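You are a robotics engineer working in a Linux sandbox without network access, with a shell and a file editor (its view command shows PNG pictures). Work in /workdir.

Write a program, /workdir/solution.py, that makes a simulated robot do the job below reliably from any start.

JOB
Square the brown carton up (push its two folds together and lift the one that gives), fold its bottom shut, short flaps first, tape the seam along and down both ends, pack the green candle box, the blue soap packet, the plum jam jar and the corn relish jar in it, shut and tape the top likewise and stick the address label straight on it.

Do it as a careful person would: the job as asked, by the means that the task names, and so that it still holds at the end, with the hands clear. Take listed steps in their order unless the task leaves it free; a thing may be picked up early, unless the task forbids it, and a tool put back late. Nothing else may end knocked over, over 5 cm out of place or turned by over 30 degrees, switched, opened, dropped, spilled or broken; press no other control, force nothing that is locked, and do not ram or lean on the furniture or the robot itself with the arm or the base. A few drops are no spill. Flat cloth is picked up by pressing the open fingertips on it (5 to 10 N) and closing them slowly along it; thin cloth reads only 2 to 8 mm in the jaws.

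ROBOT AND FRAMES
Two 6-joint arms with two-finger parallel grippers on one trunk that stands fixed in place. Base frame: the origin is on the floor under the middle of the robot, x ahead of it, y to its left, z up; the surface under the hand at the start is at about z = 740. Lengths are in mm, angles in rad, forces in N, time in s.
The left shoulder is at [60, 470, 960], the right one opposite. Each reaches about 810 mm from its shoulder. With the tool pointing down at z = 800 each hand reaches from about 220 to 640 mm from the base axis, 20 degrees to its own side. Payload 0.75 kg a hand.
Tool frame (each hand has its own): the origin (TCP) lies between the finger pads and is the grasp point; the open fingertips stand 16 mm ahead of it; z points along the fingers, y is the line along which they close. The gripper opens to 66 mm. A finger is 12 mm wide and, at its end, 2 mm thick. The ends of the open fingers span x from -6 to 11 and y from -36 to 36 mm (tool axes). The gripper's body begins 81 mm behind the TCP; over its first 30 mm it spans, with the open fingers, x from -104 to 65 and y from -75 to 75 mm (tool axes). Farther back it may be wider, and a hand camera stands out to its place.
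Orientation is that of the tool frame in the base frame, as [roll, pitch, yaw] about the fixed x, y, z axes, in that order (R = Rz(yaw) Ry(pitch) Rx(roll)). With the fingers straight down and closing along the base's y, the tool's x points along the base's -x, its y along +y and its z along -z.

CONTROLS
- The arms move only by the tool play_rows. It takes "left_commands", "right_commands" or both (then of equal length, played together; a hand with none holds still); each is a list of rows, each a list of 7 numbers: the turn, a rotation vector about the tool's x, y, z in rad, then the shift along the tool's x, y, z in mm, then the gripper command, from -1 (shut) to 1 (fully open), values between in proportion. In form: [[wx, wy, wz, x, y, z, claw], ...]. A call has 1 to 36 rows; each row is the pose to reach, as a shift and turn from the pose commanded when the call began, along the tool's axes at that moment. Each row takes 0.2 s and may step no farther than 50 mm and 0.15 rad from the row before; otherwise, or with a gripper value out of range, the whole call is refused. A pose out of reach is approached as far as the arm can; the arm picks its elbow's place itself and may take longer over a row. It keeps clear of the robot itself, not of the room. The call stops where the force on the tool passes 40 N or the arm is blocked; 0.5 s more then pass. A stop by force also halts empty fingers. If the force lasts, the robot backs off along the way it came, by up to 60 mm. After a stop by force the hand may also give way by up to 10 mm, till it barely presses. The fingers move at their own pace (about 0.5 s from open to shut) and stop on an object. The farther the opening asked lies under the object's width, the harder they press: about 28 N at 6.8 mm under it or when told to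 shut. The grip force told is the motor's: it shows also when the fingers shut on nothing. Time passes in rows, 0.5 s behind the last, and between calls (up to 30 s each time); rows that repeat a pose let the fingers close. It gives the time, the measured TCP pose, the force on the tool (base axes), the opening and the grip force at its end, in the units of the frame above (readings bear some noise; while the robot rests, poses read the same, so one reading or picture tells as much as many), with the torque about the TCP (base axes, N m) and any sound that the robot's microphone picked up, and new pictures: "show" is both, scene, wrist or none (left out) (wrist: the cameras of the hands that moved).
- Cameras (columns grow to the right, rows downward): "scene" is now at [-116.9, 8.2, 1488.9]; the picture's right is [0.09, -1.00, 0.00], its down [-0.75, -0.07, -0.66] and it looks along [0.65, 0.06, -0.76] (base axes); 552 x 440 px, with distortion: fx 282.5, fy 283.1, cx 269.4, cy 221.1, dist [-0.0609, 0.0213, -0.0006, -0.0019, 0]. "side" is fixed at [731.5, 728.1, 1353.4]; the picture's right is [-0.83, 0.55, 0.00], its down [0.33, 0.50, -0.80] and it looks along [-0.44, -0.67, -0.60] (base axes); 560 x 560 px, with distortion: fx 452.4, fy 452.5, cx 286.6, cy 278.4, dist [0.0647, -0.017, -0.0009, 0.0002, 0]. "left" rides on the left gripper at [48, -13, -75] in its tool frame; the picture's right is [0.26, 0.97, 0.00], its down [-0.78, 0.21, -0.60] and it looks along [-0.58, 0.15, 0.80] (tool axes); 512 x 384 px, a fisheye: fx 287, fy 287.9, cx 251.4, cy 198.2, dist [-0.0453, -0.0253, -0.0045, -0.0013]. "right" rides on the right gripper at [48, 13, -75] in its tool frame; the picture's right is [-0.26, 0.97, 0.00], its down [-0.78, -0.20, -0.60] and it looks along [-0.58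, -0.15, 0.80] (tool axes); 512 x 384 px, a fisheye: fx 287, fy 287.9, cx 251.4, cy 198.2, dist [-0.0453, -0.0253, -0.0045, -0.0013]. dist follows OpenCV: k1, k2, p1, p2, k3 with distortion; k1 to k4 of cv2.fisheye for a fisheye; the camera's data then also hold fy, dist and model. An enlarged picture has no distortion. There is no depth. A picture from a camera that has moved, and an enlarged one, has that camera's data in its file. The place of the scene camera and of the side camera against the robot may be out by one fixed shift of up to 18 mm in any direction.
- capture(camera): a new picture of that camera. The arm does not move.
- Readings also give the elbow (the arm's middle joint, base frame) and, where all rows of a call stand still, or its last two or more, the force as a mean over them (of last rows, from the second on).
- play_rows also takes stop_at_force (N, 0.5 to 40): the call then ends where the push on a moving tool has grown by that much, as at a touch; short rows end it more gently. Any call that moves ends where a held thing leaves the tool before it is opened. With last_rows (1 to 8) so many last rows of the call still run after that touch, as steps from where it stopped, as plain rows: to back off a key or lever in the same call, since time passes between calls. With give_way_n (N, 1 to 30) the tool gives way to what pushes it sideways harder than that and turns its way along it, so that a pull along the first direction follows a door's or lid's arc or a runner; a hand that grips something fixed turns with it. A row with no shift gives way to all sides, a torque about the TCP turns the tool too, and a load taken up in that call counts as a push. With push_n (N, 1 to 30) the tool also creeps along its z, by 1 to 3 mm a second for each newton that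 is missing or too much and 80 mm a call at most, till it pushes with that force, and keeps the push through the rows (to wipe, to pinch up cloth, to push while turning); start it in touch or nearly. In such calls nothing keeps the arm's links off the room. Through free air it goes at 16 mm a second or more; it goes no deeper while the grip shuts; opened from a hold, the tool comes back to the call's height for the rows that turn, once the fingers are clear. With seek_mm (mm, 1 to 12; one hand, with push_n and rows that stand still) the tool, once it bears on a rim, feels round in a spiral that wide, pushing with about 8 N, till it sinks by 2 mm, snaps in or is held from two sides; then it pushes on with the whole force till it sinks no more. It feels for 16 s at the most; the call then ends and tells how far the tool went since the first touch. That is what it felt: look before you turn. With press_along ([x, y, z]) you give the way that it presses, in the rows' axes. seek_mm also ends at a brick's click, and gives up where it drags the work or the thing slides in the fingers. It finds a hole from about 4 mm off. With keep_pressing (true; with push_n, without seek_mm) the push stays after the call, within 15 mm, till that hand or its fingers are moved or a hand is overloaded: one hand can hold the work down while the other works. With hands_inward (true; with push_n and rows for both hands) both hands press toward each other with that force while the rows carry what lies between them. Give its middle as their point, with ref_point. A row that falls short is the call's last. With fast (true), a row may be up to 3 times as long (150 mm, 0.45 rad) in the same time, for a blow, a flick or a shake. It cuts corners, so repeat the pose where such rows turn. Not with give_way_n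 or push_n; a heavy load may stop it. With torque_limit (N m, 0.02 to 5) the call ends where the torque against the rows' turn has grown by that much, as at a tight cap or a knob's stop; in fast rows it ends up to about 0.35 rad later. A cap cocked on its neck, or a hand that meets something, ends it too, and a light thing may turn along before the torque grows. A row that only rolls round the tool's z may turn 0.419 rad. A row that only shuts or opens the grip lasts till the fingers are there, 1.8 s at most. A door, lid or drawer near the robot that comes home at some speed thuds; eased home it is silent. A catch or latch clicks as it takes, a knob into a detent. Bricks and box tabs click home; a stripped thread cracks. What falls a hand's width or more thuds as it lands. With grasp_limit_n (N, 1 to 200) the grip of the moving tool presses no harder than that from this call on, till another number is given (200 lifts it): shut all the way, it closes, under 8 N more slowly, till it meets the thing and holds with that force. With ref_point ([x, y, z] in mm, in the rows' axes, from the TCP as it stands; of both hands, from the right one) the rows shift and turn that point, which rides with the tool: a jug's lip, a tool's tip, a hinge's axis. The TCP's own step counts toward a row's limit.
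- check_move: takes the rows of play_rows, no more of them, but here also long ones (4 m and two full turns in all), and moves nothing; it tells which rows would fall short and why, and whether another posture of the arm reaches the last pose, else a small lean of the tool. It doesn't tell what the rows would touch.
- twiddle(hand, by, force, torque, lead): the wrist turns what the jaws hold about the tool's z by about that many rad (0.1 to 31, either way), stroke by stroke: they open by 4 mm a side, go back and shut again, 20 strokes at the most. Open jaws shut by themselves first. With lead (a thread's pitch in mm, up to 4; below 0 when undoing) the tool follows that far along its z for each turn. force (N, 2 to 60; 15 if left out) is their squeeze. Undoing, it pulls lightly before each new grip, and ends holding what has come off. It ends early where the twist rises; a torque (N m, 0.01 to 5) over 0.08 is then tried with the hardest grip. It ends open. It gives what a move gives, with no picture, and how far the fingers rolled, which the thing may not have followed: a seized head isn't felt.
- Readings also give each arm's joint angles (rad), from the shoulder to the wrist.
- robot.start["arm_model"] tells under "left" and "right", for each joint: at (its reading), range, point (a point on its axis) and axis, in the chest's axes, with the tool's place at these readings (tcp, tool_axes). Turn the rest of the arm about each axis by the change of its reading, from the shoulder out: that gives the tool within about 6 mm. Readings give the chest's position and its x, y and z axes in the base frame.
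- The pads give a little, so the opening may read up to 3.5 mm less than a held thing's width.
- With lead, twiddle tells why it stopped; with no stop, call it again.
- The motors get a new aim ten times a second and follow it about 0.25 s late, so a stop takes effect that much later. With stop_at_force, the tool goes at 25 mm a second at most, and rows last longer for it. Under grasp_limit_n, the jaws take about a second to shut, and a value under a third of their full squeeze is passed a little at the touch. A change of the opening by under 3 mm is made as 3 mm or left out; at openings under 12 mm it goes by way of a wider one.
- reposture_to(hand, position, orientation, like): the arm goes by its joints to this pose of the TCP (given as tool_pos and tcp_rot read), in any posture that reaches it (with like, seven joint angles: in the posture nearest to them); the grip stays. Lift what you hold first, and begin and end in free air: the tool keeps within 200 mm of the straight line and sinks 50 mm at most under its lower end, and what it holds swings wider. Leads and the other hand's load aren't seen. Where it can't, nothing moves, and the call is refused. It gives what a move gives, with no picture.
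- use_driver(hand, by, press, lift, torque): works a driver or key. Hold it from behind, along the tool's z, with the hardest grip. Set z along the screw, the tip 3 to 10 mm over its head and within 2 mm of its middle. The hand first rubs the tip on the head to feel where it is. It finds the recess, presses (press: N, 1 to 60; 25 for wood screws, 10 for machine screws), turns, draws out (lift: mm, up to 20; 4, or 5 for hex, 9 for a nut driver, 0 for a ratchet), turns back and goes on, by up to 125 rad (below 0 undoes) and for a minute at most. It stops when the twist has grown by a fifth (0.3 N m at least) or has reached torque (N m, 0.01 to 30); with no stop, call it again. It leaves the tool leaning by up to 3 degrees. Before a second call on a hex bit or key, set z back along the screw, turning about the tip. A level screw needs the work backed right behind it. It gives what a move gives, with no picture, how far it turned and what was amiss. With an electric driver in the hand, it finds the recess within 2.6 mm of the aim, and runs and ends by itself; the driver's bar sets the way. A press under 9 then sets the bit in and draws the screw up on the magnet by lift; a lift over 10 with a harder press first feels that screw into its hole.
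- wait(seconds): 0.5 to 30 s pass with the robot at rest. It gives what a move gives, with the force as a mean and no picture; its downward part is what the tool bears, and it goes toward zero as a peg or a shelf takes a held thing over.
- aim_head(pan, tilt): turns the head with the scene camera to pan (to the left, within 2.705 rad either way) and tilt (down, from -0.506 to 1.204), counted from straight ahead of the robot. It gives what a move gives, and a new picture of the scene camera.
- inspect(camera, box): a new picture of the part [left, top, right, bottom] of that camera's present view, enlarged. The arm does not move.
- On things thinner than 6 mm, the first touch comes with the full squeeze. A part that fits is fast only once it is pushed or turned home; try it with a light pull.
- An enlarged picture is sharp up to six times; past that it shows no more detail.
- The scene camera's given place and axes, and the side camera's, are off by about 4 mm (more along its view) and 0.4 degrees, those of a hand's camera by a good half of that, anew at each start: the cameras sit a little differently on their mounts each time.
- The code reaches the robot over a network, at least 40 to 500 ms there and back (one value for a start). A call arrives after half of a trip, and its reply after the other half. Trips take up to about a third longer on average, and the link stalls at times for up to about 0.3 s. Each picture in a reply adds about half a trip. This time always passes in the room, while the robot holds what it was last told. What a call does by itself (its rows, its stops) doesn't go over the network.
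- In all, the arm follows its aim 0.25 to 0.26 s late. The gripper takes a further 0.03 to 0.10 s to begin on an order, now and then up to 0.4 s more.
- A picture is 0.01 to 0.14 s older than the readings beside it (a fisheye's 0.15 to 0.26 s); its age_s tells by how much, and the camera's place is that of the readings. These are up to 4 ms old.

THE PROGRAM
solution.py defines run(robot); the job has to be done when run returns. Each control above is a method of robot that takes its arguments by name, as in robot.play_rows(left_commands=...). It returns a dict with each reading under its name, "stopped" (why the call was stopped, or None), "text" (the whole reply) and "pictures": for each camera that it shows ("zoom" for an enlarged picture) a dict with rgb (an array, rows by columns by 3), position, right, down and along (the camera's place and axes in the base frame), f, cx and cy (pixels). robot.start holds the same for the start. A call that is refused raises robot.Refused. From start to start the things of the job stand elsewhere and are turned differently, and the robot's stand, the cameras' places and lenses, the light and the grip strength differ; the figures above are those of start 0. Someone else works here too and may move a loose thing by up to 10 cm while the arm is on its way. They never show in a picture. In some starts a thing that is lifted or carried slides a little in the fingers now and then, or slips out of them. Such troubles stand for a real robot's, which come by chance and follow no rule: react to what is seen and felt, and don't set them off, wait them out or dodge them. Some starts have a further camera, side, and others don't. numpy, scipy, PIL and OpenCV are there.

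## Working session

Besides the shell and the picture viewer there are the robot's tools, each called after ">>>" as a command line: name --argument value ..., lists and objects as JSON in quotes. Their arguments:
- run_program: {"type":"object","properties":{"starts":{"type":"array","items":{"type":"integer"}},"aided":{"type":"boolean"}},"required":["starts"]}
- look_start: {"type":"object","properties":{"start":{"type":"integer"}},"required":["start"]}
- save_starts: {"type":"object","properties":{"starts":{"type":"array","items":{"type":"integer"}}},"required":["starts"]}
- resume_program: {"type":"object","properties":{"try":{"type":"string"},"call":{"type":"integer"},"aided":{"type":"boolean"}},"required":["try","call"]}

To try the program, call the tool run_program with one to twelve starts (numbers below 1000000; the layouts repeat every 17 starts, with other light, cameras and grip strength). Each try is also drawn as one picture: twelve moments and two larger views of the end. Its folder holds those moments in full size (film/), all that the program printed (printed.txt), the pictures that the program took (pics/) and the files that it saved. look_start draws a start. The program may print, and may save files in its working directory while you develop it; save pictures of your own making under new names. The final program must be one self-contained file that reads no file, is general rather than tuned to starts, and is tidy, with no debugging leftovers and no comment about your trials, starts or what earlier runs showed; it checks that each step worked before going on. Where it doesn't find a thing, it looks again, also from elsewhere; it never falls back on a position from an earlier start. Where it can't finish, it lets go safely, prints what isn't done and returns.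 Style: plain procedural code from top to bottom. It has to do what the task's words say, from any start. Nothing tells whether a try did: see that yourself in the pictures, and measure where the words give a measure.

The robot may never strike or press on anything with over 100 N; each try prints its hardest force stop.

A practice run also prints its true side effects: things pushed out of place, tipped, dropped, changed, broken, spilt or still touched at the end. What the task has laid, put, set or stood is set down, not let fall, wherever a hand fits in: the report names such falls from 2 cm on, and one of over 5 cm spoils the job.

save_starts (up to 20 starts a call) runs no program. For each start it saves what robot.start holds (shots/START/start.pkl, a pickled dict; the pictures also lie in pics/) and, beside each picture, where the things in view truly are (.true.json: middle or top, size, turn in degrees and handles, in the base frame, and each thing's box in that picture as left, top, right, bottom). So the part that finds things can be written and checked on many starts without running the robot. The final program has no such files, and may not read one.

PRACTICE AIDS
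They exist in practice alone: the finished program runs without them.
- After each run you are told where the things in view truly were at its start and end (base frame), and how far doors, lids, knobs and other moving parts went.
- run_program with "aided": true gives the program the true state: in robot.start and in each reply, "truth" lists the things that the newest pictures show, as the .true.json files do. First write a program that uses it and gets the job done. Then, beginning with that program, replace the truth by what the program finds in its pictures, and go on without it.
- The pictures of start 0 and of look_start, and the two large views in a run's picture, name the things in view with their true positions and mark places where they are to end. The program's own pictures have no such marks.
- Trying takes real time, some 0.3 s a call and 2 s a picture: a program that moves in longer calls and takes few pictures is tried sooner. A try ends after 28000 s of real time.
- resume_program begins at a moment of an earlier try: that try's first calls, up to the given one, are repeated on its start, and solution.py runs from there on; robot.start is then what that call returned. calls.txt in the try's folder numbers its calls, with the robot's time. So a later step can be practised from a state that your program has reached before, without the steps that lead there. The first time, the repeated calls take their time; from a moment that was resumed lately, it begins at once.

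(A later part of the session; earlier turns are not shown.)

```bash
cd /workdir && cat work1.py
```

```text
# ------------------------------------------------- squaring and standing up

STATION_YAW = 35.0


def left_fold(wall, share):
    """Where the left fold is; once the carton is half open, it comes that share of the way to the right one."""
    box = WORLD['box']
    come = share * SHORT * np.diff(np.interp([box['wall'], wall], [48, 88], [0, 1]))[0]
    return box['middle'] + ((LONG + SHORT * cosd(box['wall'])) / 2 - come) * box['u']


def left_fold_keys(walls, share, swing, tilt, offset):
    """The edge of the shut left fingertips is at the left fold, which stays on the table."""
    u, n = box_axes()
    keys = []
    for wall in walls:
        point = left_fold(wall, share) + u + offset * n + np.interp(wall, [40, 52, 88], [5, 8.5, 11]) * Z
        R = turn(u, -tilt) @ turn(Z, swing) @ leaning(-u, max(19, wall - 56))
        keys.append((point - R @ [11, 0, 16], R, 0))
    return keys


def right_fold_keys(walls, share, offset, flip):
    """The outer right fingertip sits in the groove of the right fold and leads it along its arc.

    From square on, the inner fingertip presses on top and the outer one lies behind the wall.
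    """
    u, n = box_axes()

    def key(wall, radius, inward, up, lean, opening, finger):
        along = inward - LONG - 1 - radius * cosd(wall)
        point = left_fold(wall, share) + along * u + offset * n + (4.5 + radius * sind(wall) + up) * Z
        return tips_at(point, axes(u * sind(lean) - Z * cosd(lean), flip * u), opening, finger * flip)

    keys = []
    for wall in walls:
        if wall <= 88:
            keys.append(key(wall, SHORT - np.interp(wall, [30, 80], [0, 6]), 0, 0,
                            np.interp(wall, [20, 60], [15, 12]), 54, -1))
        elif wall <= 91:
            keys.append(key(88, SHORT, 55, -3, 25 * (wall == 91), 54 if wall == 89 else OPEN, 1))
        else:
            keys.append(key(wall, SHORT, 55 - 28 * np.tan(np.radians(wall - 90)), -3, 25, OPEN, 1))
    return keys


def fold_path(hand, walls, way):
    """From above the table beside the fold, then along its arc."""
    keys = (left_fold_keys if hand == 'left' else right_fold_keys)(np.maximum(walls, WORLD['box']['wall']), *way)
    out = 12 * SIDE[hand] * box_axes()[0]
    return [shifted(keys[0], out + 50 * Z), shifted(keys[0], out + 8 * Z), *keys,
            shifted(keys[-1], out + 10 * Z), shifted(keys[-1], 2 * out + 45 * Z)]


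def fold_ways():
    """How each hand is best turned to its fold, and how the two share the way."""
    def best(hand, ways, walls):
        return ways[choose(hand, [fold_path(hand, walls, way) for way in ways])[0]]

    walls = [2, 8, 30, 60, 88, 91, 128]
    offset = best('right', [(0.4, offset, flip) for offset in (0, 20, -20, 35) for flip in (1, -1)], walls)[1]
    left = best('left', [(share, swing, tilt, across) for swing in (0, -20, 20) for tilt in (0, 20, 35)
                         for share in (0.8, 0.4, 0) for across in (0, 35, -25) if abs(across - offset) < 50],
                [2, 30, 55, 70, 88])
    return {'left': left, 'right': best('right', [(left[0], offset, flip) for flip in (1, -1)], walls)}


def press_folds(force):
    for hand in HANDS:
        ARM[hand]['force'] = -force * SIDE[hand] * WORLD['box']['u']


def span():
    return np.linalg.norm(pose('left')[0] - pose('right')[0])


def leave_folds():
    u = WORLD['box']['u']
    ease(*HANDS)
    play({h: [shifted(aim(h), 14 * SIDE[h] * u + up * Z) for up in (4, 50)] for h in HANDS}, step=12)
    look_at_carton()


def free_carton():
    """Two fingertips slide the flat carton out from under the robot's stand and away from the feeder."""
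    def options():
        keys = [tips_at(WORLD['box']['middle'] - a * u + 10 * Z, leaning(heading(yaw), 0, flip), 50)
                for a in (70, 110, 30) for yaw in (50, 90, 10) for flip in (-1, 1)]
        return [[shifted(k, 50 * Z), shifted(k, 9 * Z), k, shifted(k, way), shifted(k, way + 50 * Z)] for k in keys]

    for _ in range(4):
        u, n = box_axes()
        ahead = 205 - WORLD['box']['middle'][0] + (LONG + SHORT) / 2 * abs(u[0]) + (HIGH / 2 + FLAP) * abs(n[0])
        aside = 12 - room_along('right', fold_path('right', [2, 8, 30], fold_ways()['right']), 'feeder')
        if max(ahead, aside) < 10:
            return
        way = (ahead > 0) * (ahead + 10) * X + (aside > 0) * (aside + 20) * u
        log('   option: drag', way)
        keys = approach({'right': options}, look_at_carton)['right']
        move('right', keys[1], step=20)
        feel({'right': -Z}, 30)
        bear('right', 11)
        nudge('right', way, step=7)
        note('dragged')
        ease('right')
        move('right', keys[-1])
        set_box(middle=WORLD['box']['middle'] + way)
        look_at_carton()


def lift_fold(ways, walls, height):
    """The left fingertips stand on the table; the right one pushes the carton against them and lifts.

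    If the carton opens, this returns each hand's keys for the angles in walls, put right by what was felt.
    """
    keys = approach({h: lambda h=h: [fold_path(h, walls[h], ways[h])] for h in HANDS}, look_at_carton)
    u = WORLD['box']['u']
    play({h: k[1:2] for h, k in keys.items()}, step=20)
    if not feel({h: -Z for h in HANDS}, 39):
        raise Trouble('the hands do not feel the table')
    level = pose('right')[0][2] + height
    log('touch', *[(pose(h)[0] - keys[h][2][0])[2].round(1) for h in HANDS])
    for along in (0, 7, 7):
        nudge('right', along * u + np.clip(level - pose('right')[0][2], -2, 2 if along else height) * Z, step=5)
    if not feel({'right': u}, 36):
        return None
    for force in (10, 20):
        press_folds(force)
        play({h: [aim(h)] for h in HANDS})
    note(f"squeezed at {pose('right')[0][2] - level + height:.1f}")
    keys = {h: [shifted(key, aim(h)[0] - k[2][0]) for key in k[2:]] for h, k in keys.items()}
    before = span()
    move('right', *keys['right'][1:3], step=8)
    press_folds(13)
    play({'left': [aim('left')], 'right': keys['right'][3:7]}, step=12)
    note(f'lifted {span() - before:.1f}'); peek()
    if -26 < span() - before < -6 and lag('left', Z) > -5 and (push('right', u) > 4 or DRY):
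        return keys
    ease(*HANDS)
    play({'left': [aim('left')], 'right': keys['right'][5::-1]}, step=12)
    return None


def catch_fold(ways, walls):
    """Take both folds of a carton that has sunk back half way."""
    keys = approach({h: lambda h=h: [fold_path(h, walls[h], ways[h])] for h in HANDS}, look_at_carton)
    play({h: k[1:2] for h, k in keys.items()}, step=20)
    feel({'left': -Z}, 39)
    keys['left'] = [shifted(key, (pose('left')[0] - keys['left'][2][0] + 4) * Z) for key in keys['left']]
    play({h: k[2:3] for h, k in keys.items()}, step=6)
    press_folds(8)
    play({h: k[2:9] for h, k in keys.items()}, step=12)
    return {h: k[2:] for h, k in keys.items()}


def square_up():
    """Push the folds together and lift the right one; bend the walls past square to set them."""
    rise = [2, *range(8, 89, 4)]
    walls = {'left': rise, 'right': [*rise, 89, 90, 90, 91, *range(92, 129, 4), *range(124, 99, -4)]}
    for height in (9, 10.5, 7.5, 12, 6, 9):
        ways = fold_ways()
        keys = lift_fold(ways, walls, height) if WORLD['box']['wall'] < 8 else catch_fold(ways, walls)
        if keys:
            break
        leave_folds()
    else:
        raise Trouble('no fold gives')
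    square, u = len(rise), WORLD['box']['u']
    for force, first, last in ((10, 7, 12), (6, 12, 17), (3, 17, square)):
        press_folds(force)
        play({h: k[first:last] for h, k in keys.items()}, step=14)
        note('arc')
    ease('right')
    move('right', keys['right'][square], step=8, bend=4)
    bear('right', 9)
    move('right', *keys['right'][square + 1:square + 6], step=8, bend=4)
    bear('right', 14)
    note('caged'); peek()
    set_box(middle=left_fold(88, ways['left'][0]) - (LONG / 2 - 12 + SHORT / 2 * cosd(112)) * u, wall=112)
    ease('left')
    move('left', *keys['left'][-2:])
    park('left')
    for first in (square + 6, square + 10):
        move('right', *keys['right'][first:first + 4], step=12)
        bear('right', 12)
        note('bent'); peek()
    move('right', *keys['right'][square + 14:-2], step=12)
    look_at_carton(walls=(0, -20, 20, -45, -70))
    if WORLD['box']['wall'] < 80:
        raise Trouble('the carton did not open')


def upper_wall():
    """The middle of the lying carton's upper wall."""
    box = WORLD['box']
    return (box['middle'] - SHORT / 2 * cosd(box['wall']) * box['u']
            + (SHORT * sind(box['wall']) + 1.5 * CARD) * Z)


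def carrying_keys(slant, offset, delay, flip):
    """Pinch the upper bottom flap, then carry the carton, bottom up, to the station."""
    u, n = box_axes()
    start, goal = upper_wall(), WORLD['station']

    def key(wall, M, bent, opening):
        flap, normal = M @ [0, cosd(bent), sind(bent)], M @ [0, -sind(bent), cosd(bent)]
        point = wall + M @ [offset, HIGH / 2, 0] + (FLAP - 17) * flap
        return point, axes(M[:, 0] * sind(slant) - flap * cosd(slant), flip * normal), opening

    lying = np.c_[u, n, Z]
    pinch = key(start, lying, 22, OPEN)
    keys = [shifted(pinch, -55 * pinch[1][:, 2] - 20 * Z), shifted(pinch, -10 * Z), shifted(pinch, 0, 0)]
    for t, height in ((0, 125), (0.05, 175), (0.15, 190), (0.3, 200), (0.5, 200), (0.75, 190), (1, 170), (1, 134)):
        M = turn(Z, (STATION_YAW - yaw_of(u)) * t**delay) @ turn(u, 90 * t) @ lying
        middle = (start + (goal - start) * t) * [1, 1, 0] + (TABLE + height) * Z
        keys.append(key(middle + M @ [-20 * t, 0, SHORT / 2], M, 22 + 4 * min(1, 2 * t), 0))
    return keys + [shifted(keys[-1], 0, OPEN), shifted(keys[-1], -55 * keys[-1][1][:, 2], OPEN)]


def stand_up():
    """The left hand keeps the carton open while the right one takes it and stands it up."""
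    def holding():
        point = upper_wall() + 55 * WORLD['box']['u']
        keys = [tips_at(point, slanting(azimuth, lean, flip), 0) for azimuth in (180, 210, 240)
                for lean in (25, 40) for flip in (1, -1)]
        return [[shifted(k, 45 * Z), shifted(k, -3 * Z), shifted(k, 60 * Z)] for k in keys]

    held = approach({'left': holding}, look_at_carton, ('carton',))['left']
    ARM['left']['force'] = -5 * Z
    move('left', held[1], step=12)
    note('left holds')
    ease('right')
    nudge('right', 45 * Z - 15 * WORLD['box']['u'], step=12)
    look_at_carton(walls=(0, -25, -60))
    if WORLD['box']['wall'] > 125:
        nudge('left', SHORT * (sind(122) - sind(WORLD['box']['wall'])) * Z, step=6)
        look_at_carton(walls=(0, -25, -60))
    if WORLD['box']['wall'] < 75:
        raise Trouble('the carton fell shut again')
    ways = [(slant, offset, delay, flip) for slant in (35, 45, 25) for offset in (0, -35)
            for delay in (1, 0.5, 2) for flip in (1, -1)]
    keys = approach({'right': lambda: [carrying_keys(*way) for way in ways]}, look_at_carton)['right']
    move('right', keys[1], step=15)
    move('right', keys[2], keys[2], keys[2], step=5)
    note('pinched')
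    if not 1 < gap('right') < 7:
        raise Trouble('the flap is not between the fingers')
    ease('left')
    move('left', held[2], step=20)
    park('left')
    WORLD['doubts'].append({'state': 'standing', 'middle': WORLD['station'], 'u': heading(STATION_YAW), 'wall': 82})
    move('right', *keys[3:-3], step=22)
    if gap('right') < 1:
        raise Trouble('the carton slipped out of the fingers')
    move('right', keys[-3], step=8)
    jaws('right', OPEN)
    move('right', keys[-1], step=15)
    set_box(**WORLD['doubts'][-1])
    look_at_carton(walls=(0, -15, 12))


def open_carton():
    if WORLD['box']['state'] == 'lying':
        WORLD['doubts'] = [{'state': 'lying', 'u': WORLD['box']['u'], 'wall': wall} for wall in (2.2, 25, 45, 115)]
        clear_goods()
        if WORLD['box']['wall'] < 8:
            free_carton()
            clear_goods()
        if WORLD['box']['wall'] < 84:
            square_up()
        stand_up()


# --------------------------------------------------------- folding the flaps

def front_wall():
    """The middle of the front wall's upper crease, also while the carton is askew."""
    wall = WORLD['box']['wall']
    return at((SHORT / 2 + 2) * cosd(wall), (SHORT / 2 + 2) * sind(wall), 0)


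def draw_into_place(yaw):
    """Pinch the front flap from above and draw the carton to the station."""
    def keys(lean, flip):
        def key(crease, u, opening):
            R = axes(-Z * cosd(lean) - u * sind(lean), flip * np.cross(Z, u))
            return tips_at(crease + 40 * u + 61 * Z, R, opening)

        place = WORLD['station'] + (SHORT / 2 + 2) * heading(yaw + 90) + (at(0, 0, -1)[2] - TABLE) * Z
        pinch = key(front_wall(), WORLD['box']['u'], OPEN)
        return [shifted(pinch, 55 * Z), pinch, shifted(pinch, 0, 0), key(place, heading(yaw), 0)]

    way = approach({'left': lambda: [keys(lean, flip) for lean in (0, 10, 20) for flip in (1, -1)]},
                   look_at_carton)['left']
    move('left', way[1], step=15)
    jaws('left', 0)
    if not 1 < gap('left') < 7:
        raise Trouble('the front flap is not between the fingers')
    move('left', way[3], step=12)
    set_box(middle=WORLD['station'] - SHORT / 2 * cosd(WORLD['box']['wall']) * heading(yaw), u=heading(yaw))


def release_flap():
    jaws('left', OPEN)
    nudge('left', 60 * Z)


def turn_for_taping():
    """Turn the carton so far that the gun's handle will pass beside the leaflet."""
    for yaw in range(32, 51, 2):
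        handle = WORLD['station'] + np.outer([330, 380, 435], heading(yaw)) + (at(0, 0, -10)[2] - TABLE) * Z
        if distance_to_block(handle, WORLD['blocks']['leaflet']).min() > 42:
            break
    log('   option: yaw', yaw)
    if not -1.5 < yaw_of(WORLD['box']['u']) - yaw < 5 or np.linalg.norm(WORLD['box']['middle'] - WORLD['station']) > 12:
        draw_into_place(yaw + 2)
        release_flap()
        look_at_carton()


def squaring_keys(lean):
    """Push the near flap beside the pinched wall: the carton comes square and the flap folds in."""
    u, n = box_axes()

    def key(wall, inward, height, opening, across):
        back = -u * cosd(wall) - n * sind(wall)
        out = np.cross(back, Z)
        point = front_wall() - (LONG / 2 + 2) * u + across * back + (2 - inward) * out + (height - 2) * Z
        return tips_at(point, leaning(-out, lean, -1), opening)

    wall = min(WORLD['box']['wall'], 90)
    steps = ((0, 66, 3, 60, 53), (15, 66, 5, 60, 53), (30, 64, 6, 54, 56), (45, 60, 6, 44, 61),
             (60, 56, 5, 28, 68), (75, 52, 4, 16, 78), (90, 48, 2, 0, 80), (105, 46, 0, 0, 80))
    return [key(wall - 8, -25, 64, 60, 53), key(wall, 0, 64, 60, 53)] + [
        key(90, r * sind(fold) + more, r * cosd(fold), opening, across)
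        for fold, r, more, opening, across in steps]


def creasing_keys(end, first, last, roll, flip):
    """Astride an end wall, one finger folds the short flap in and squeezes it against the wall.

    Bent that far, the flap springs back only to level.
    """
    u, n = box_axes()
    R = axes(-(Z * cosd(roll) + n * sind(roll)) * cosd(24) - end * u * sind(24), flip * end * u)
    steps = ((0, 66, 66), (25, 62, 66), (45, 56, 66), (70, 50, 66), (90, 48, 66), (110, 48, 66),
             (125, 47, 58), (140, 44, 44), (155, 40, 26), (165, 38, 15), (170, 38, 8))
    keys = [tips_at(on_short_flap(end, 0, r, fold), R, opening, -flip)
            for fold, r, opening in steps if first <= fold <= last]
    way_out = [k for k in keys[:0:-1]] + [shifted(keys[1], 55 * Z - 15 * end * u)]
    return [shifted(keys[0], 20 * end * u + 8 * Z)] + keys + way_out


def crease(hand, end, first, last=170):
    keys = approach({hand: lambda: [creasing_keys(end, first, last, roll, flip)
                                    for roll in (0, 10, 20, 30, -10) for flip in (1, -1)]},
                    look_at_carton)[hand]
    half = len(keys) // 2 + 1
    move(hand, *keys[1:half], step=6)
    note('creased')
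    move(hand, *keys[half:], step=10)


def fold_bottom_short_flaps():
    draw_into_place(STATION_YAW)
    for _ in range(3):
        look_at_carton(walls=(0, -15, 15))
        keys = approach({'right': lambda: [squaring_keys(lean) for lean in (55, 50)]}, look_at_carton)['right']
        move('right', *keys[1:], step=6)
        settle('right')
        set_box(middle=WORLD['station'], wall=88, folds=[0, 0, 0, 95])
        look_at_carton()
        if abs(WORLD['box']['wall'] - 90) < 7:
            break
        move('right', *keys[::-1], step=12)
        set_box(folds=[0, 0, 0, 15])
    else:
        raise Trouble('the carton does not come square')
    R = aim('right')[1]
    move('right', tips_at(on_short_flap(-1, 0, 48, 80), R, 0), tips_at(on_short_flap(-1, 0, 52, 50), R, 10),
         tips_at(at(-128, 0, 48), R, 40), tips_at(at(-140, 0, 10), R, 56), tips_at(at(-136, 0, -22), R, 56),
         tips_at(at(-127, 0, -22), R, 56), step=14)
    release_flap()
    set_box(folds=[0, 0, 0, 50])
    crease('left', 1, 0)
    set_box(folds=[0, 92, 0, 50])
    withdraw('right', 30)
    crease('right', -1, 25)
    set_box(folds=[0, 92, 0, 92])
    look_at_carton()


def long_flap_keys(side, a, first, R):
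    keys = [tips_at(on_long_flap(side, a, 60, fold), R, 0) for fold in range(first, 91, 15)]
    return [shifted(keys[0], 25 * side * box_axes()[1]), *keys, shifted(keys[-1], -5 * Z)]


def front_flap_options(first):
    return [long_flap_keys(1, 88, first, slanting(azimuth, lean, flip))
            for azimuth in (-90, -110) for lean in (40, 46) for flip in (1, -1)]


def back_flap_options(first):
    """The shut fingers fold the back flap; in five more keys one of them reaches over the seam."""
    def keys(R, flip):
        point, raised = on_long_flap(-1, 80, 60, 90) - 6 * Z, turn(turn(Z, 40) @ box_axes()[0], 12) @ R
        return [*long_flap_keys(-1, 80, first, R), *[tips_at(point, raised, w, flip) for w in (0, 22, 44, OPEN)],
                tips_at(point - 4 * Z, R, OPEN, flip)]

    return [keys(slanting(40, lean, flip), flip) for lean in (45, 50) for flip in (1, -1)]


def hold_seam(keys):
    """The right hand takes over both long flaps, which frees the left one."""
    set_box(folds=[88, 92, 88, 92])
    WORLD['doubts'] = [{'folds': [45, 92, 45, 92]}]
    note('folded'); peek()
    move('right', *keys, step=7, bend=4)
    bear('right', 9)
    note('holding')
    n = box_axes()[1]
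    move('left', shifted(aim('left'), 20 * n + 40 * Z), shifted(aim('left'), 100 * n + 100 * Z))
    if likeliest(look_at_carton(), [{}, {'folds': [45, 92, 88, 92]}]) or lag('right', -Z) > 32:
        raise Trouble('the long flaps are not held shut')


def fold_long_flaps():
    keys = approach({'left': lambda: front_flap_options(0), 'right': lambda: back_flap_options(0)}, look_at_carton)
    play({'left': keys['left'][1:], 'right': keys['right'][1:-5]}, step=7)
    hold_seam(keys['right'][-5:])
```

```bash
cd /workdir && cat work2.py work3.py
```

```text
# ------------------------------------------------------------------- taping
# Gun axes: x runs from the handle to the nose, y toward the roll, z up while it lies.

ROLLER = np.array([141, -50.5, 0])
GRIP = np.array([-55, -17, -4.0])
HELD = (turn(Y, 14) @ np.diag([1.0, -1, -1])).T  # the gun's axes in those of the tool
RAISINGS = [(swing, draw, cant) for cant in (0, 8, 15) for swing in (35, 15) for draw in (0.7, 0.3)]
GUN_BALLS = np.array([(141, -50, -14, 14), (141, -50, 14, 14), (110, -35, 0, 30), (32, 8, 0, 58),
                      (-35, -15, -5, 26), (-90, -17, 0, 16), (-140, -17, 0, 16)], float)
GUN_HULL = np.array([centre + radius * heading(yaw) + z * Z for yaw in range(0, 360, 15)
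                     for centre, radius, zs in ((ROLLER, 12, (-28, 26)), ([32, 8, 0], 54, (-24, 24))) for z in zs]
                    + [(-35, -35, -29), (-35, 10, -29)])


def gun_axes(yaw, dip, roll):
    return turn(Z, yaw) @ turn(Y, dip) @ turn(X, roll)


def gun_key(roller, G):
    """The key that brings the held gun's roller to a point and its axes to G."""
    offset, held = WORLD['hold']
    R = G @ held.T
    return roller - R @ offset, R, 0


def taping_key(a, b, c, dip, twist=0):
    """The gun gives in the jaws like a spring, which twist winds up."""
    u, n = box_axes()
    position, R, opening = gun_key(at(a, b, c), gun_axes(yaw_of(-u), dip, 90))
    return position, turn(-n, twist) @ R, opening


def raising_keys(swing, draw, cant):
    """The gun is too heavy to lift lying flat, so it is turned upright with its nose on the table."""
    centre, yaw = WORLD['things']['red tape gun']
    lying = gun_axes(yaw, 0, 0)
    keys = []
    for dip, roll, share, height in ((0, 0, 0, 0), (10, 0, 0, 0), (25, 10, 0, 0), (42, 28, 0.15, 0),
                                     (60, 42, 0.4, 0), (74, 60, 0.7, 35), (80, 90, 1, 90)):
        G = gun_axes(yaw - share * swing, dip, max(roll, cant * (1 + dip / 20) * (dip < 30)))
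        nose = centre + lying @ (ROLLER + draw * (1 - cosd(dip)) * (GRIP - ROLLER))
        nose[2] = TABLE + height - ((GUN_HULL - ROLLER) @ G.T)[:, 2].min()
        keys.append(gun_key(nose, G))
    return keys + [shifted(keys[-1], 30 * Z), gun_key(nose + 110 * Z, gun_axes(yaw - 45, 82, 90))]


def grip(name, options, width, skip=('arm',)):
    """Shut the left jaws on a thing by the best of the lists of keys, whose second key is the grip."""
    for _ in range(4):
        keys = approach({'left': options}, lambda: look_from_hand(name), (*skip, name))['left']
        try:
            move('left', keys[1], step=15)
            if lag('left', -Z) < 8:
                jaws('left', 0)
            if aim('left')[2] == 0 and abs(gap('left') - width) < 7:
                WORLD['held'] = name, keys
                return keys
        except Trouble as trouble:
            print(trouble)
        move('left', shifted(aim('left'), 0, OPEN), shifted(aim('left'), 0, OPEN), keys[0])
        park('left')
        look_at_goods()
    raise Trouble(f'the {name} cannot be gripped')


def take_gun():
    WORLD['hold'] = HELD @ (ROLLER - GRIP), HELD

    def options():
        taping = [taping_key(0, 150, 60, 85), taping_key(-160, 0, 0, 92), taping_key(150, 0, -35, 0)]
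        return [[shifted(up[0], 60 * Z, 54), shifted(up[0], 0, 54), *up, *taping]
                for up in (raising_keys(*way) for way in RAISINGS)]

    keys = grip('red tape gun', options, 22, ('carton', 'arm'))
    ARM['left']['load'] = np.c_[(GUN_BALLS[:, :3] - GRIP) @ HELD.T, GUN_BALLS[:, 3]]
    del WORLD['blocks']['red tape gun']
    WORLD.setdefault('gun home', WORLD['things']['red tape gun'])
    move('left', *keys[3:9], step=15, bend=4.5)
    move('left', *keys[9:11], step=25, bend=4.5)
    note('gun up')


def look_at_held_gun():
    """See how the gun hangs in the hand: it slips a little as it is turned."""
    (position, R), (offset, held) = pose('left'), WORLD['hold']
    parts = [*LOOKS['red tape gun'][0][:2], slab((32, -50, -24), (125, -40, 24))]

    def model(x):
        return [position + (x[:3] + (part - GRIP) @ (spin(x[3:]) @ HELD).T) @ R.T for part in parts]

    picture = zoom(position + R @ (offset - held @ ROLLER), 210)
    last = np.r_[offset - held @ (ROLLER - GRIP), np.degrees(rotvec(held @ HELD.T))]
    x, _, match = fit(picture, evidence(picture, LOOKS['red tape gun'][2](picture)), model, last / 2,
                      [5, 4, 6, 3, 8, 3], (40, 30, 20, 12, 8, 5, 4, 4))
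    held = spin(x[3:]) @ HELD
    saw_held(x, match, held)
    if gap('left') < 12:
        raise Trouble('the tape gun is not in the hand')
    if match > 0.36:
        WORLD['hold'] = x[:3] + held @ (ROLLER - GRIP), held


def roll(*places, step=8):
    keys = [taping_key(*place) for place in places]
    check('left', keys)
    LINK['heard'] = ''
    move('left', *keys, step=step, bend=4.5)
    log('   roller', where(pose('left')[0] + pose('left')[1] @ WORLD['hold'][0]).round(), 'lag', [round(lag('left', d)) for d in (*box_axes(), Z)], 'F', [round(push('left', d)) for d in (*box_axes(), Z)], round(gap('left'),1), LINK['heard'][-40:])
    return LINK['heard']


def aim_gun(*place):
    """Bring the roller to a place in free air, and put right how the gun is seen to hang there."""
    for _ in range(3):
        move('left', taping_key(*place), step=15, bend=4.5)
        settle('left')
        before = WORLD['hold']
        look_at_held_gun()
        if np.linalg.norm(WORLD['hold'][0] - before[0]) < 4 and angle_between(WORLD['hold'][1], before[1]) < 3:
            return


def press_roller(place, direction, force, reach):
    """Step the roller along a direction in carton axes until it bears; return how far it went."""
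    toward = np.c_[(*box_axes(), Z)] @ direction
    least = lag('left', toward); log('give', round(give('left', toward), 2))
    for way in range(4, reach, 4):
        roll((*place[:3] + way * direction, place[3]))
        least = min(least, lag('left', toward))
        if lag('left', toward) - least > force * give('left', toward) or (DRY and way > reach / 2):
            return way
    raise Trouble('the roller felt nothing')


def tab_end():
    """The top's tape ends above where the bottom's comes up."""
    return -55 if WORLD['box']['state'] == 'standing' else -39


def tape_near_end():
    """Start the tape low on the near wall; the right hand keeps the carton from sliding."""
    roll((40, 170, 50, 85), (-120, 120, 50, 90), (-165, 20, 25, 90), step=25)
    bear('right', 21)
    for twist in (16, 20, 24):
        aim_gun(-165, 0, -20, 87)
        roll((-158, 0, tab_end(), 87), (-140, 0, tab_end(), 87))
        if 'rip' in roll((-127, 0, tab_end(), 87, twist), (-127, 0, -27, 87, twist), step=4) or DRY:
            break
    else:
        raise Trouble('the tape does not stick to the near end')
    roll((-127, 0, -5, 87, twist), (-128, 0, 7, 87), (-116, 0, 24, 86), step=4)


def tape_along():
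    """The first stretch of tape holds the flaps, so the right hand can make way."""
    look_at_carton()
    aim_gun(-112, 0, 26, 84)
    top = 26 - press_roller((-112, 0, 26, 84), -Z, 7, 60)
    roll((-80, 0, top, 82))
    ease('right')
    move('right', shifted(aim('right'), 35 * Z), shifted(aim('right'), 60 * Z - 150 * box_axes()[1]), step=20)
    roll((0, 0, top, 80))
    roll((119, 0, top, 78))


def tape_far_end():
    """Dab the tape over the far edge, roll it down and tip the blade against it."""
    def stop_keys(R):
        return [tips_at(at(a, 0, c), R, OPEN) for a, c in ((-165, 20), (-140, -22), (-122, -22))]

    look_at_carton()
    keys = approach({'right': lambda: [stop_keys(slanting(0, lean, flip)) for lean in (50, 40, 30) for flip in (-1, 1)]},
                    look_at_carton)['right']
    move('right', *keys[1:], step=10)
    roll((119, 0, 30, 70), (155, 0, 25, 35), step=12)
    u = WORLD['box']['u']
    for force in (6.5, 8.5, 10):
        aim_gun(152, 0, 4, 0)
        heard, free = '', lag('left', -u)
        for c in (-2, -9, -16, -23):
            heard += roll((142, 0, c, 0), (118, 0, c, 0), step=5)
            pressed = lag('left', -u) - free
            deep = 118 - np.clip(1.3 * (force * give('left', u) - pressed), 0, 14) * (pressed > 5)
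            heard += roll((deep, 0, c, 0), step=4)
            if c < -5 and pressed > 5:
                break
        heard += roll((deep, 0, -35, 0), (deep, 0, tab_end() - 2, 0), step=4); see_roller()
        if 'rip' in heard or DRY:
            break
        roll((150, 0, tab_end(), 0))
    else:
        raise Trouble('the tape does not stick to the far end')
    heard = roll((deep + 16, 0, tab_end() + 4, 30), (deep + 16, 0, tab_end() + 4, 62, -8), step=5)
    heard += roll((170, 0, tab_end(), 60), (165, 30, 50, 70), step=15); see_roller(at(120, 0, -20))
    withdraw('right', 60)


def put_gun_back():
    """A gun that lay at the end of the arm's reach is laid down a little nearer."""
    centre, yaw = WORLD['gun home']
    out = (centre - shoulder('left')) * [1, 1, 0]
    centre = centre - unit(out) * np.clip(np.linalg.norm(out) - 550, 5, 22)
    WORLD['things']['red tape gun'] = centre, yaw
    way = RAISINGS[choose('left', [[aim('left'), *raising_keys(*way)[::-1]] for way in RAISINGS],
                          ('carton', 'arm', 'leaflet'), held=True)[0]]
    move('left', *raising_keys(*way)[:-3:-1], step=25, bend=4.5)
    settle('left')
    look_at_held_gun()
    move('left', *raising_keys(*way)[-3::-1], step=12, bend=4.5)
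    let_go(54)
    nudge('left', 80 * Z)
    set_thing('red tape gun', [*centre[:2], yaw])
    park('left')


def seam_taped(picture):
    """Tape is redder than the card beside it, all along the seam."""
    def redness(across):
        points = np.array([[at(a, b, 1) for b in across] for a in np.linspace(-108, 108, 16)])
        return np.median(sample(picture['red'], project(picture, points)), 1)

    excess = redness(range(-14, 15, 4)) - np.median(redness([-60, -50, -40, 40, 50, 60]))
    log('   tape', (100 * excess).round())
    return excess.min() > max(0.03, np.median(excess) / 3)


def tape_seam():
    take_gun()
    tape_near_end()
    tape_along()
    tape_far_end()
    WORLD['taped'] = WORLD['box']['state']
    put_gun_back()


# --------------------------------------------------- turning over and packing

FLOOR = 2 * CARD + TABLE - RIM['upright']
# Where each good goes: a, b, height over the floor, its tilt as it is let go, the hand's pitch.
PLACES = {'green candle box': (38, -56, 0, 20, 0), 'blue soap packet': (38, -55, 40, 16, 0),
          'plum jam jar': (68, 16, 0, 0, 12), 'corn relish jar': (0, 16, 0, 0, -15)}


def flipping_keys(hand, aside, yaw, way, lead, swing, flip):
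    """Two fingertips on one long wall roll the carton over; shut tips (way=0) are its pivot.

    The tips hold on card only where they meet it nearly square.
    """
    start, first = WORLD['box']['middle'], yaw_of(WORLD['box']['u'])
    keys = []
    for share, angle, height in ((0, 0, 110), (0, 0, 145), (1, 0, 165), (1, 12, 175), (1, 28, 188), (1, 50, 190),
                                 (1, 70, 186), (1, 90, 178), (1, 110, 170), (1, 130, 163), (1, 150, 150),
                                 (1, 168, 128), (1, 183, 104), (1, 183, 72)):
        out = heading(first + share * (yaw - first) + 90 * SIDE[hand])
        point = start + share * (WORLD['station'] + aside * Y - start) + (SHORT / 2 + 3) * out + height * Z
        roll = way * (angle + lead)
        along, slant = turn(out, roll) @ np.cross(out, Z), 12 * cosd(roll) + swing * sind(roll)
        slant += 6 * cosd(roll) * (height < 100)
        keys.append(tips_at(point, axes(-turn(along, slant) @ out, flip * along), OPEN * abs(way)))
    return [shifted(keys[0], SIDE[hand] * out * box_axes()[1]) for out in (35, 8)] + keys


def turn_over():
    def options(hand, *place):
        ways = [(way, lead, swing) for lead in (15, 32) for swing in (6, -6) for way in (1, -1)]
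        return [flipping_keys(hand, *place, *way, flip) for way in (ways if hand == 'right' else [(0, 0, 0)])
                for flip in (1, -1)]

    plan = max([(aside, yaw) for aside in (0, 25, 50) for yaw in (24, 12, 0)],
               key=lambda plan: sum(rate(h, options(h, *plan))[0] for h in HANDS))
    log('   option', plan)
    keys = approach({h: lambda h=h: options(h, *plan) for h in HANDS}, look_at_carton)
    n = box_axes()[1]
    inward = {h: -SIDE[h] * n for h in HANDS}
    play({h: k[1:2] for h, k in keys.items()}, step=15)
    before = {h: lag(h, inward[h]) for h in HANDS}
    for _ in range(8):
        play({h: [shifted(aim(h), 4 * inward[h])] for h in HANDS})
        if sum(lag(h, inward[h]) - before[h] for h in HANDS) > 7 or DRY:
            break
    else:
        raise Trouble('the carton is not between the hands')
    fix = {h: n * ((pose(h)[0] - k[2][0]) @ n) for h, k in keys.items()}
    for h in HANDS:
        ARM[h]['force'] = 8 * inward[h]
    play({h: [shifted(k[2], fix[h])] * 2 for h, k in keys.items()})
    log(fix); note('clamped')
    for a, b in ((3, 4), (4, 10), (10, 16)):
        across = unit((keys['left'][b - 1][0] - keys['right'][b - 1][0]) * [1, 1, 0])
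        for h in HANDS:
            inward[h] = -SIDE[h] * across
            ARM[h]['force'] = 8 * inward[h]
        play({h: [shifted(key, fix[h]) for key in k[a:b]] for h, k in keys.items()}, step=8, bend=5)
        note(f'key {b}'); peek()
    ease(*HANDS)
    play({h: [shifted(aim(h), -12 * inward[h]), shifted(aim(h), -45 * inward[h] + 30 * Z)] for h in HANDS}, step=8)
    set_box(state='upright', folds=[0, 0, 0, 0], wall=180 - WORLD['box']['wall'],
            middle=WORLD['station'] + plan[0] * Y, u=heading(plan[1]))
    look_at_carton()


def spreading_keys(side, swing, flip):
    """The shut fingers lay a long flap outward from inside; it springs half way back."""
    R = slanting(swing - 90 * side, 30, flip)
    keys = [tips_at(on_long_flap(side, 0, 62, fold) - side * box_axes()[1] * 9 * cosd(fold), R, 0)
            for fold in (22, 10, 0, -15, -30, -45, -60, -75, -82)]
    return [shifted(keys[0], 70 * Z), *keys, shifted(keys[-1], 110 * Z)]


def spread_flaps():
    keys = approach({h: lambda h=h: [spreading_keys(SIDE[h], swing, flip) for swing in (0, 25, -25) for flip in (1, -1)]
                     for h in HANDS}, look_at_carton, ('carton',))
    play({h: k[1:-1] for h, k in keys.items()}, step=9)
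    note('spread'); peek()
    play({h: k[-1:] for h, k in keys.items()}, step=14)
    set_box(folds=[-40, 0, -40, 0])
    look_at_carton()
    park('right')


def grip_on(name, yaw, pitch):
    """The key that has a good between the open jaws, with the camera's side toward yaw."""
    centre, height = WORLD['things'][name][0], GOODS[name][2]
    return tips_at(centre + (height / 2 - 11 - height / 5) * Z, leaning(heading(yaw), pitch), OPEN)


def grips_on(name, pitch):
    yaws = range(0, 360, 30) if 'jar' in name else WORLD['things'][name][1] + np.array([0, 180])
    return [grip_on(name, yaw, pitch) for yaw in yaws]


def take(name, options):
    keys = grip(name, options, GOODS[name][1])
    position, R, _ = keys[1]
    centre, half, turned = WORLD['blocks'].pop(name)
    ARM['left']['load'] = np.array([[*R.T @ (centre + s * (half[0] - half[1]) * turned[:, 0] - position),
                                     np.hypot(half[1], half[2])] for s in (1, -1)])
    return keys


def let_go(opening):
    ARM['left']['load'] = WORLD['held'] = None
    jaws('left', opening)


def room_at(name, point, low_keys):
    """How far a good at this point is from the carton's station and from the left hand at these keys."""
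    half, turned = np.array(GOODS[name]) / 2, turn(Z, WORLD['things'][name][1])
    balls = hand_balls(0)
    station = block(WORLD['station'] + 10 * Y, [LONG + 80, SHORT + 80, 400], turn(Z, STATION_YAW))
    return min(distance_to_block(point, station) - half[0],
               *[(distance_to_block(p + balls[:, :3] @ R.T, (point, half, turned)) - balls[:, 3]).min()
                 for p, R, _ in low_keys])


def free_place(name, low_keys):
    """The nearest place out of the way among the other things, and how high a good is lifted to it."""
    start, radius = WORLD['things'][name][0], np.hypot(*GOODS[name][:2]) / 2 - 8 * ('jar' in name)
    front = min(WORLD['things'][good][0][0] for good in GOODS)
    gun = WORLD['things']['red tape gun'][0]
    found = []
    for x in np.arange(max(front, 240), gun[0], 15):
        for y in np.arange(start[1], gun[1] + 160, 15):
            place = np.array([x, y, start[2]])
            room = np.min([distance_to_block(np.linspace(start, place, 12), other) - radius
                           for key, other in WORLD['blocks'].items() if key != name], 0)
            lift = 7 if room.min() >= min(12, room[0]) else 85
            cost = (np.linalg.norm(place - start) + lift + 20 * max(0, 35 - room_at(name, place, low_keys))
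                    + 20 * max(0, 35 - room[-1]))
            found.append((cost, place, lift))
    return min(found, key=lambda f: f[0])[1:]


def clear_goods():
    """Set those goods aside that stand where the carton is made up."""
    low_keys = [flipping_keys('left', 15, yaw, 0, 0, 0, 1)[-1] for yaw in (24, 34)]
    if WORLD['box']['wall'] < 60:
        low_keys += fold_path('left', [2], fold_ways()['left'])[1:3]
    for name in sorted(GOODS, key=lambda name: -WORLD['things'][name][0][1]):
        if room_at(name, WORLD['things'][name][0], low_keys) > 8:
            continue
        LINK['dry width'] = GOODS[name][1]

        def options():
            place, lift = free_place(name, low_keys)
            way = place - WORLD['things'][name][0]
            return [[shifted(k, 70 * Z), k, shifted(k, lift * Z, 0), (k[0] + way + lift * Z, turn(Z, swing) @ k[1], 0),
                     (k[0] + way, turn(Z, swing) @ k[1], 0)]
                    for swing in (0, 50) for pitch in (0, 12, -12) for k in grips_on(name, pitch)]

        keys = take(name, options)
        centre, yaw = WORLD['things'][name]
        place = centre + keys[-1][0] - keys[1][0]
        log('   option: slide', name, centre[:2], place[:2], (keys[2][0] - keys[1][0])[2], [round(room_at(name, p, low_keys)) for p in (centre, place)])
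        move('left', *keys[2:], step=12)
        let_go(OPEN)
        LINK['dry width'] = 0
        set_thing(name, [*place[:2], yaw + angle_between(keys[1][1], keys[-1][1])])
        nudge('left', 80 * Z)


def packing_keys(name, offset):
    """Boxes go in tilted, so that the hand keeps off the back flap."""
    a, b, c, tilt, pitch = PLACES[name]
    u = WORLD['box']['u']
    keys = []
    for inward, up, least in ((1, 185, 20), (1, 110, 10), (0.5, 50, 0), (0.3, 6, 0), (0, 0, 0)):
        R = turn(u, -max(tilt, least)) @ leaning(u, pitch)
        rise = GOODS[name][2] / 2 * cosd(tilt) + GOODS[name][1] / 2 * sind(tilt) + 4
        keys.append((at(a, b + inward * 1.6 * tilt, FLOOR + c + rise + up) + R @ offset, R, 0))
    return keys


def pack(name):
    LINK['dry width'] = GOODS[name][1]
    keys = take(name, lambda: [[shifted(k, 70 * Z), k, shifted(k, 110 * Z, 0)]
                               for k in grips_on(name, PLACES[name][4])])
    note('gripped')
    offset = keys[1][1].T @ (keys[1][0] - WORLD['things'][name][0])
    move('left', keys[2], step=20)
    keys = approach({'left': lambda: [packing_keys(name, offset)]}, look_at_carton)['left']
    try:
        move('left', *keys[1:3], step=16)
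        settle('left')
        move('left', *keys[3:], step=7)
    except Trouble as trouble:
        print(f'{name}: {trouble}')
    note('placed'); peek()
    if (pose('left')[0] - keys[-1][0])[2] > (14 if gap('left') > 20 else 60):
        raise Trouble(f'the {name} has not gone into its place')
    let_go(min(OPEN, GOODS[name][1] + 14))
    LINK['dry width'] = 0
    withdraw('left', 35, step=10)
    move('left', *[shifted(k, 0, aim('left')[2]) for k in keys[1::-1]], step=20)
    see_goods()
```

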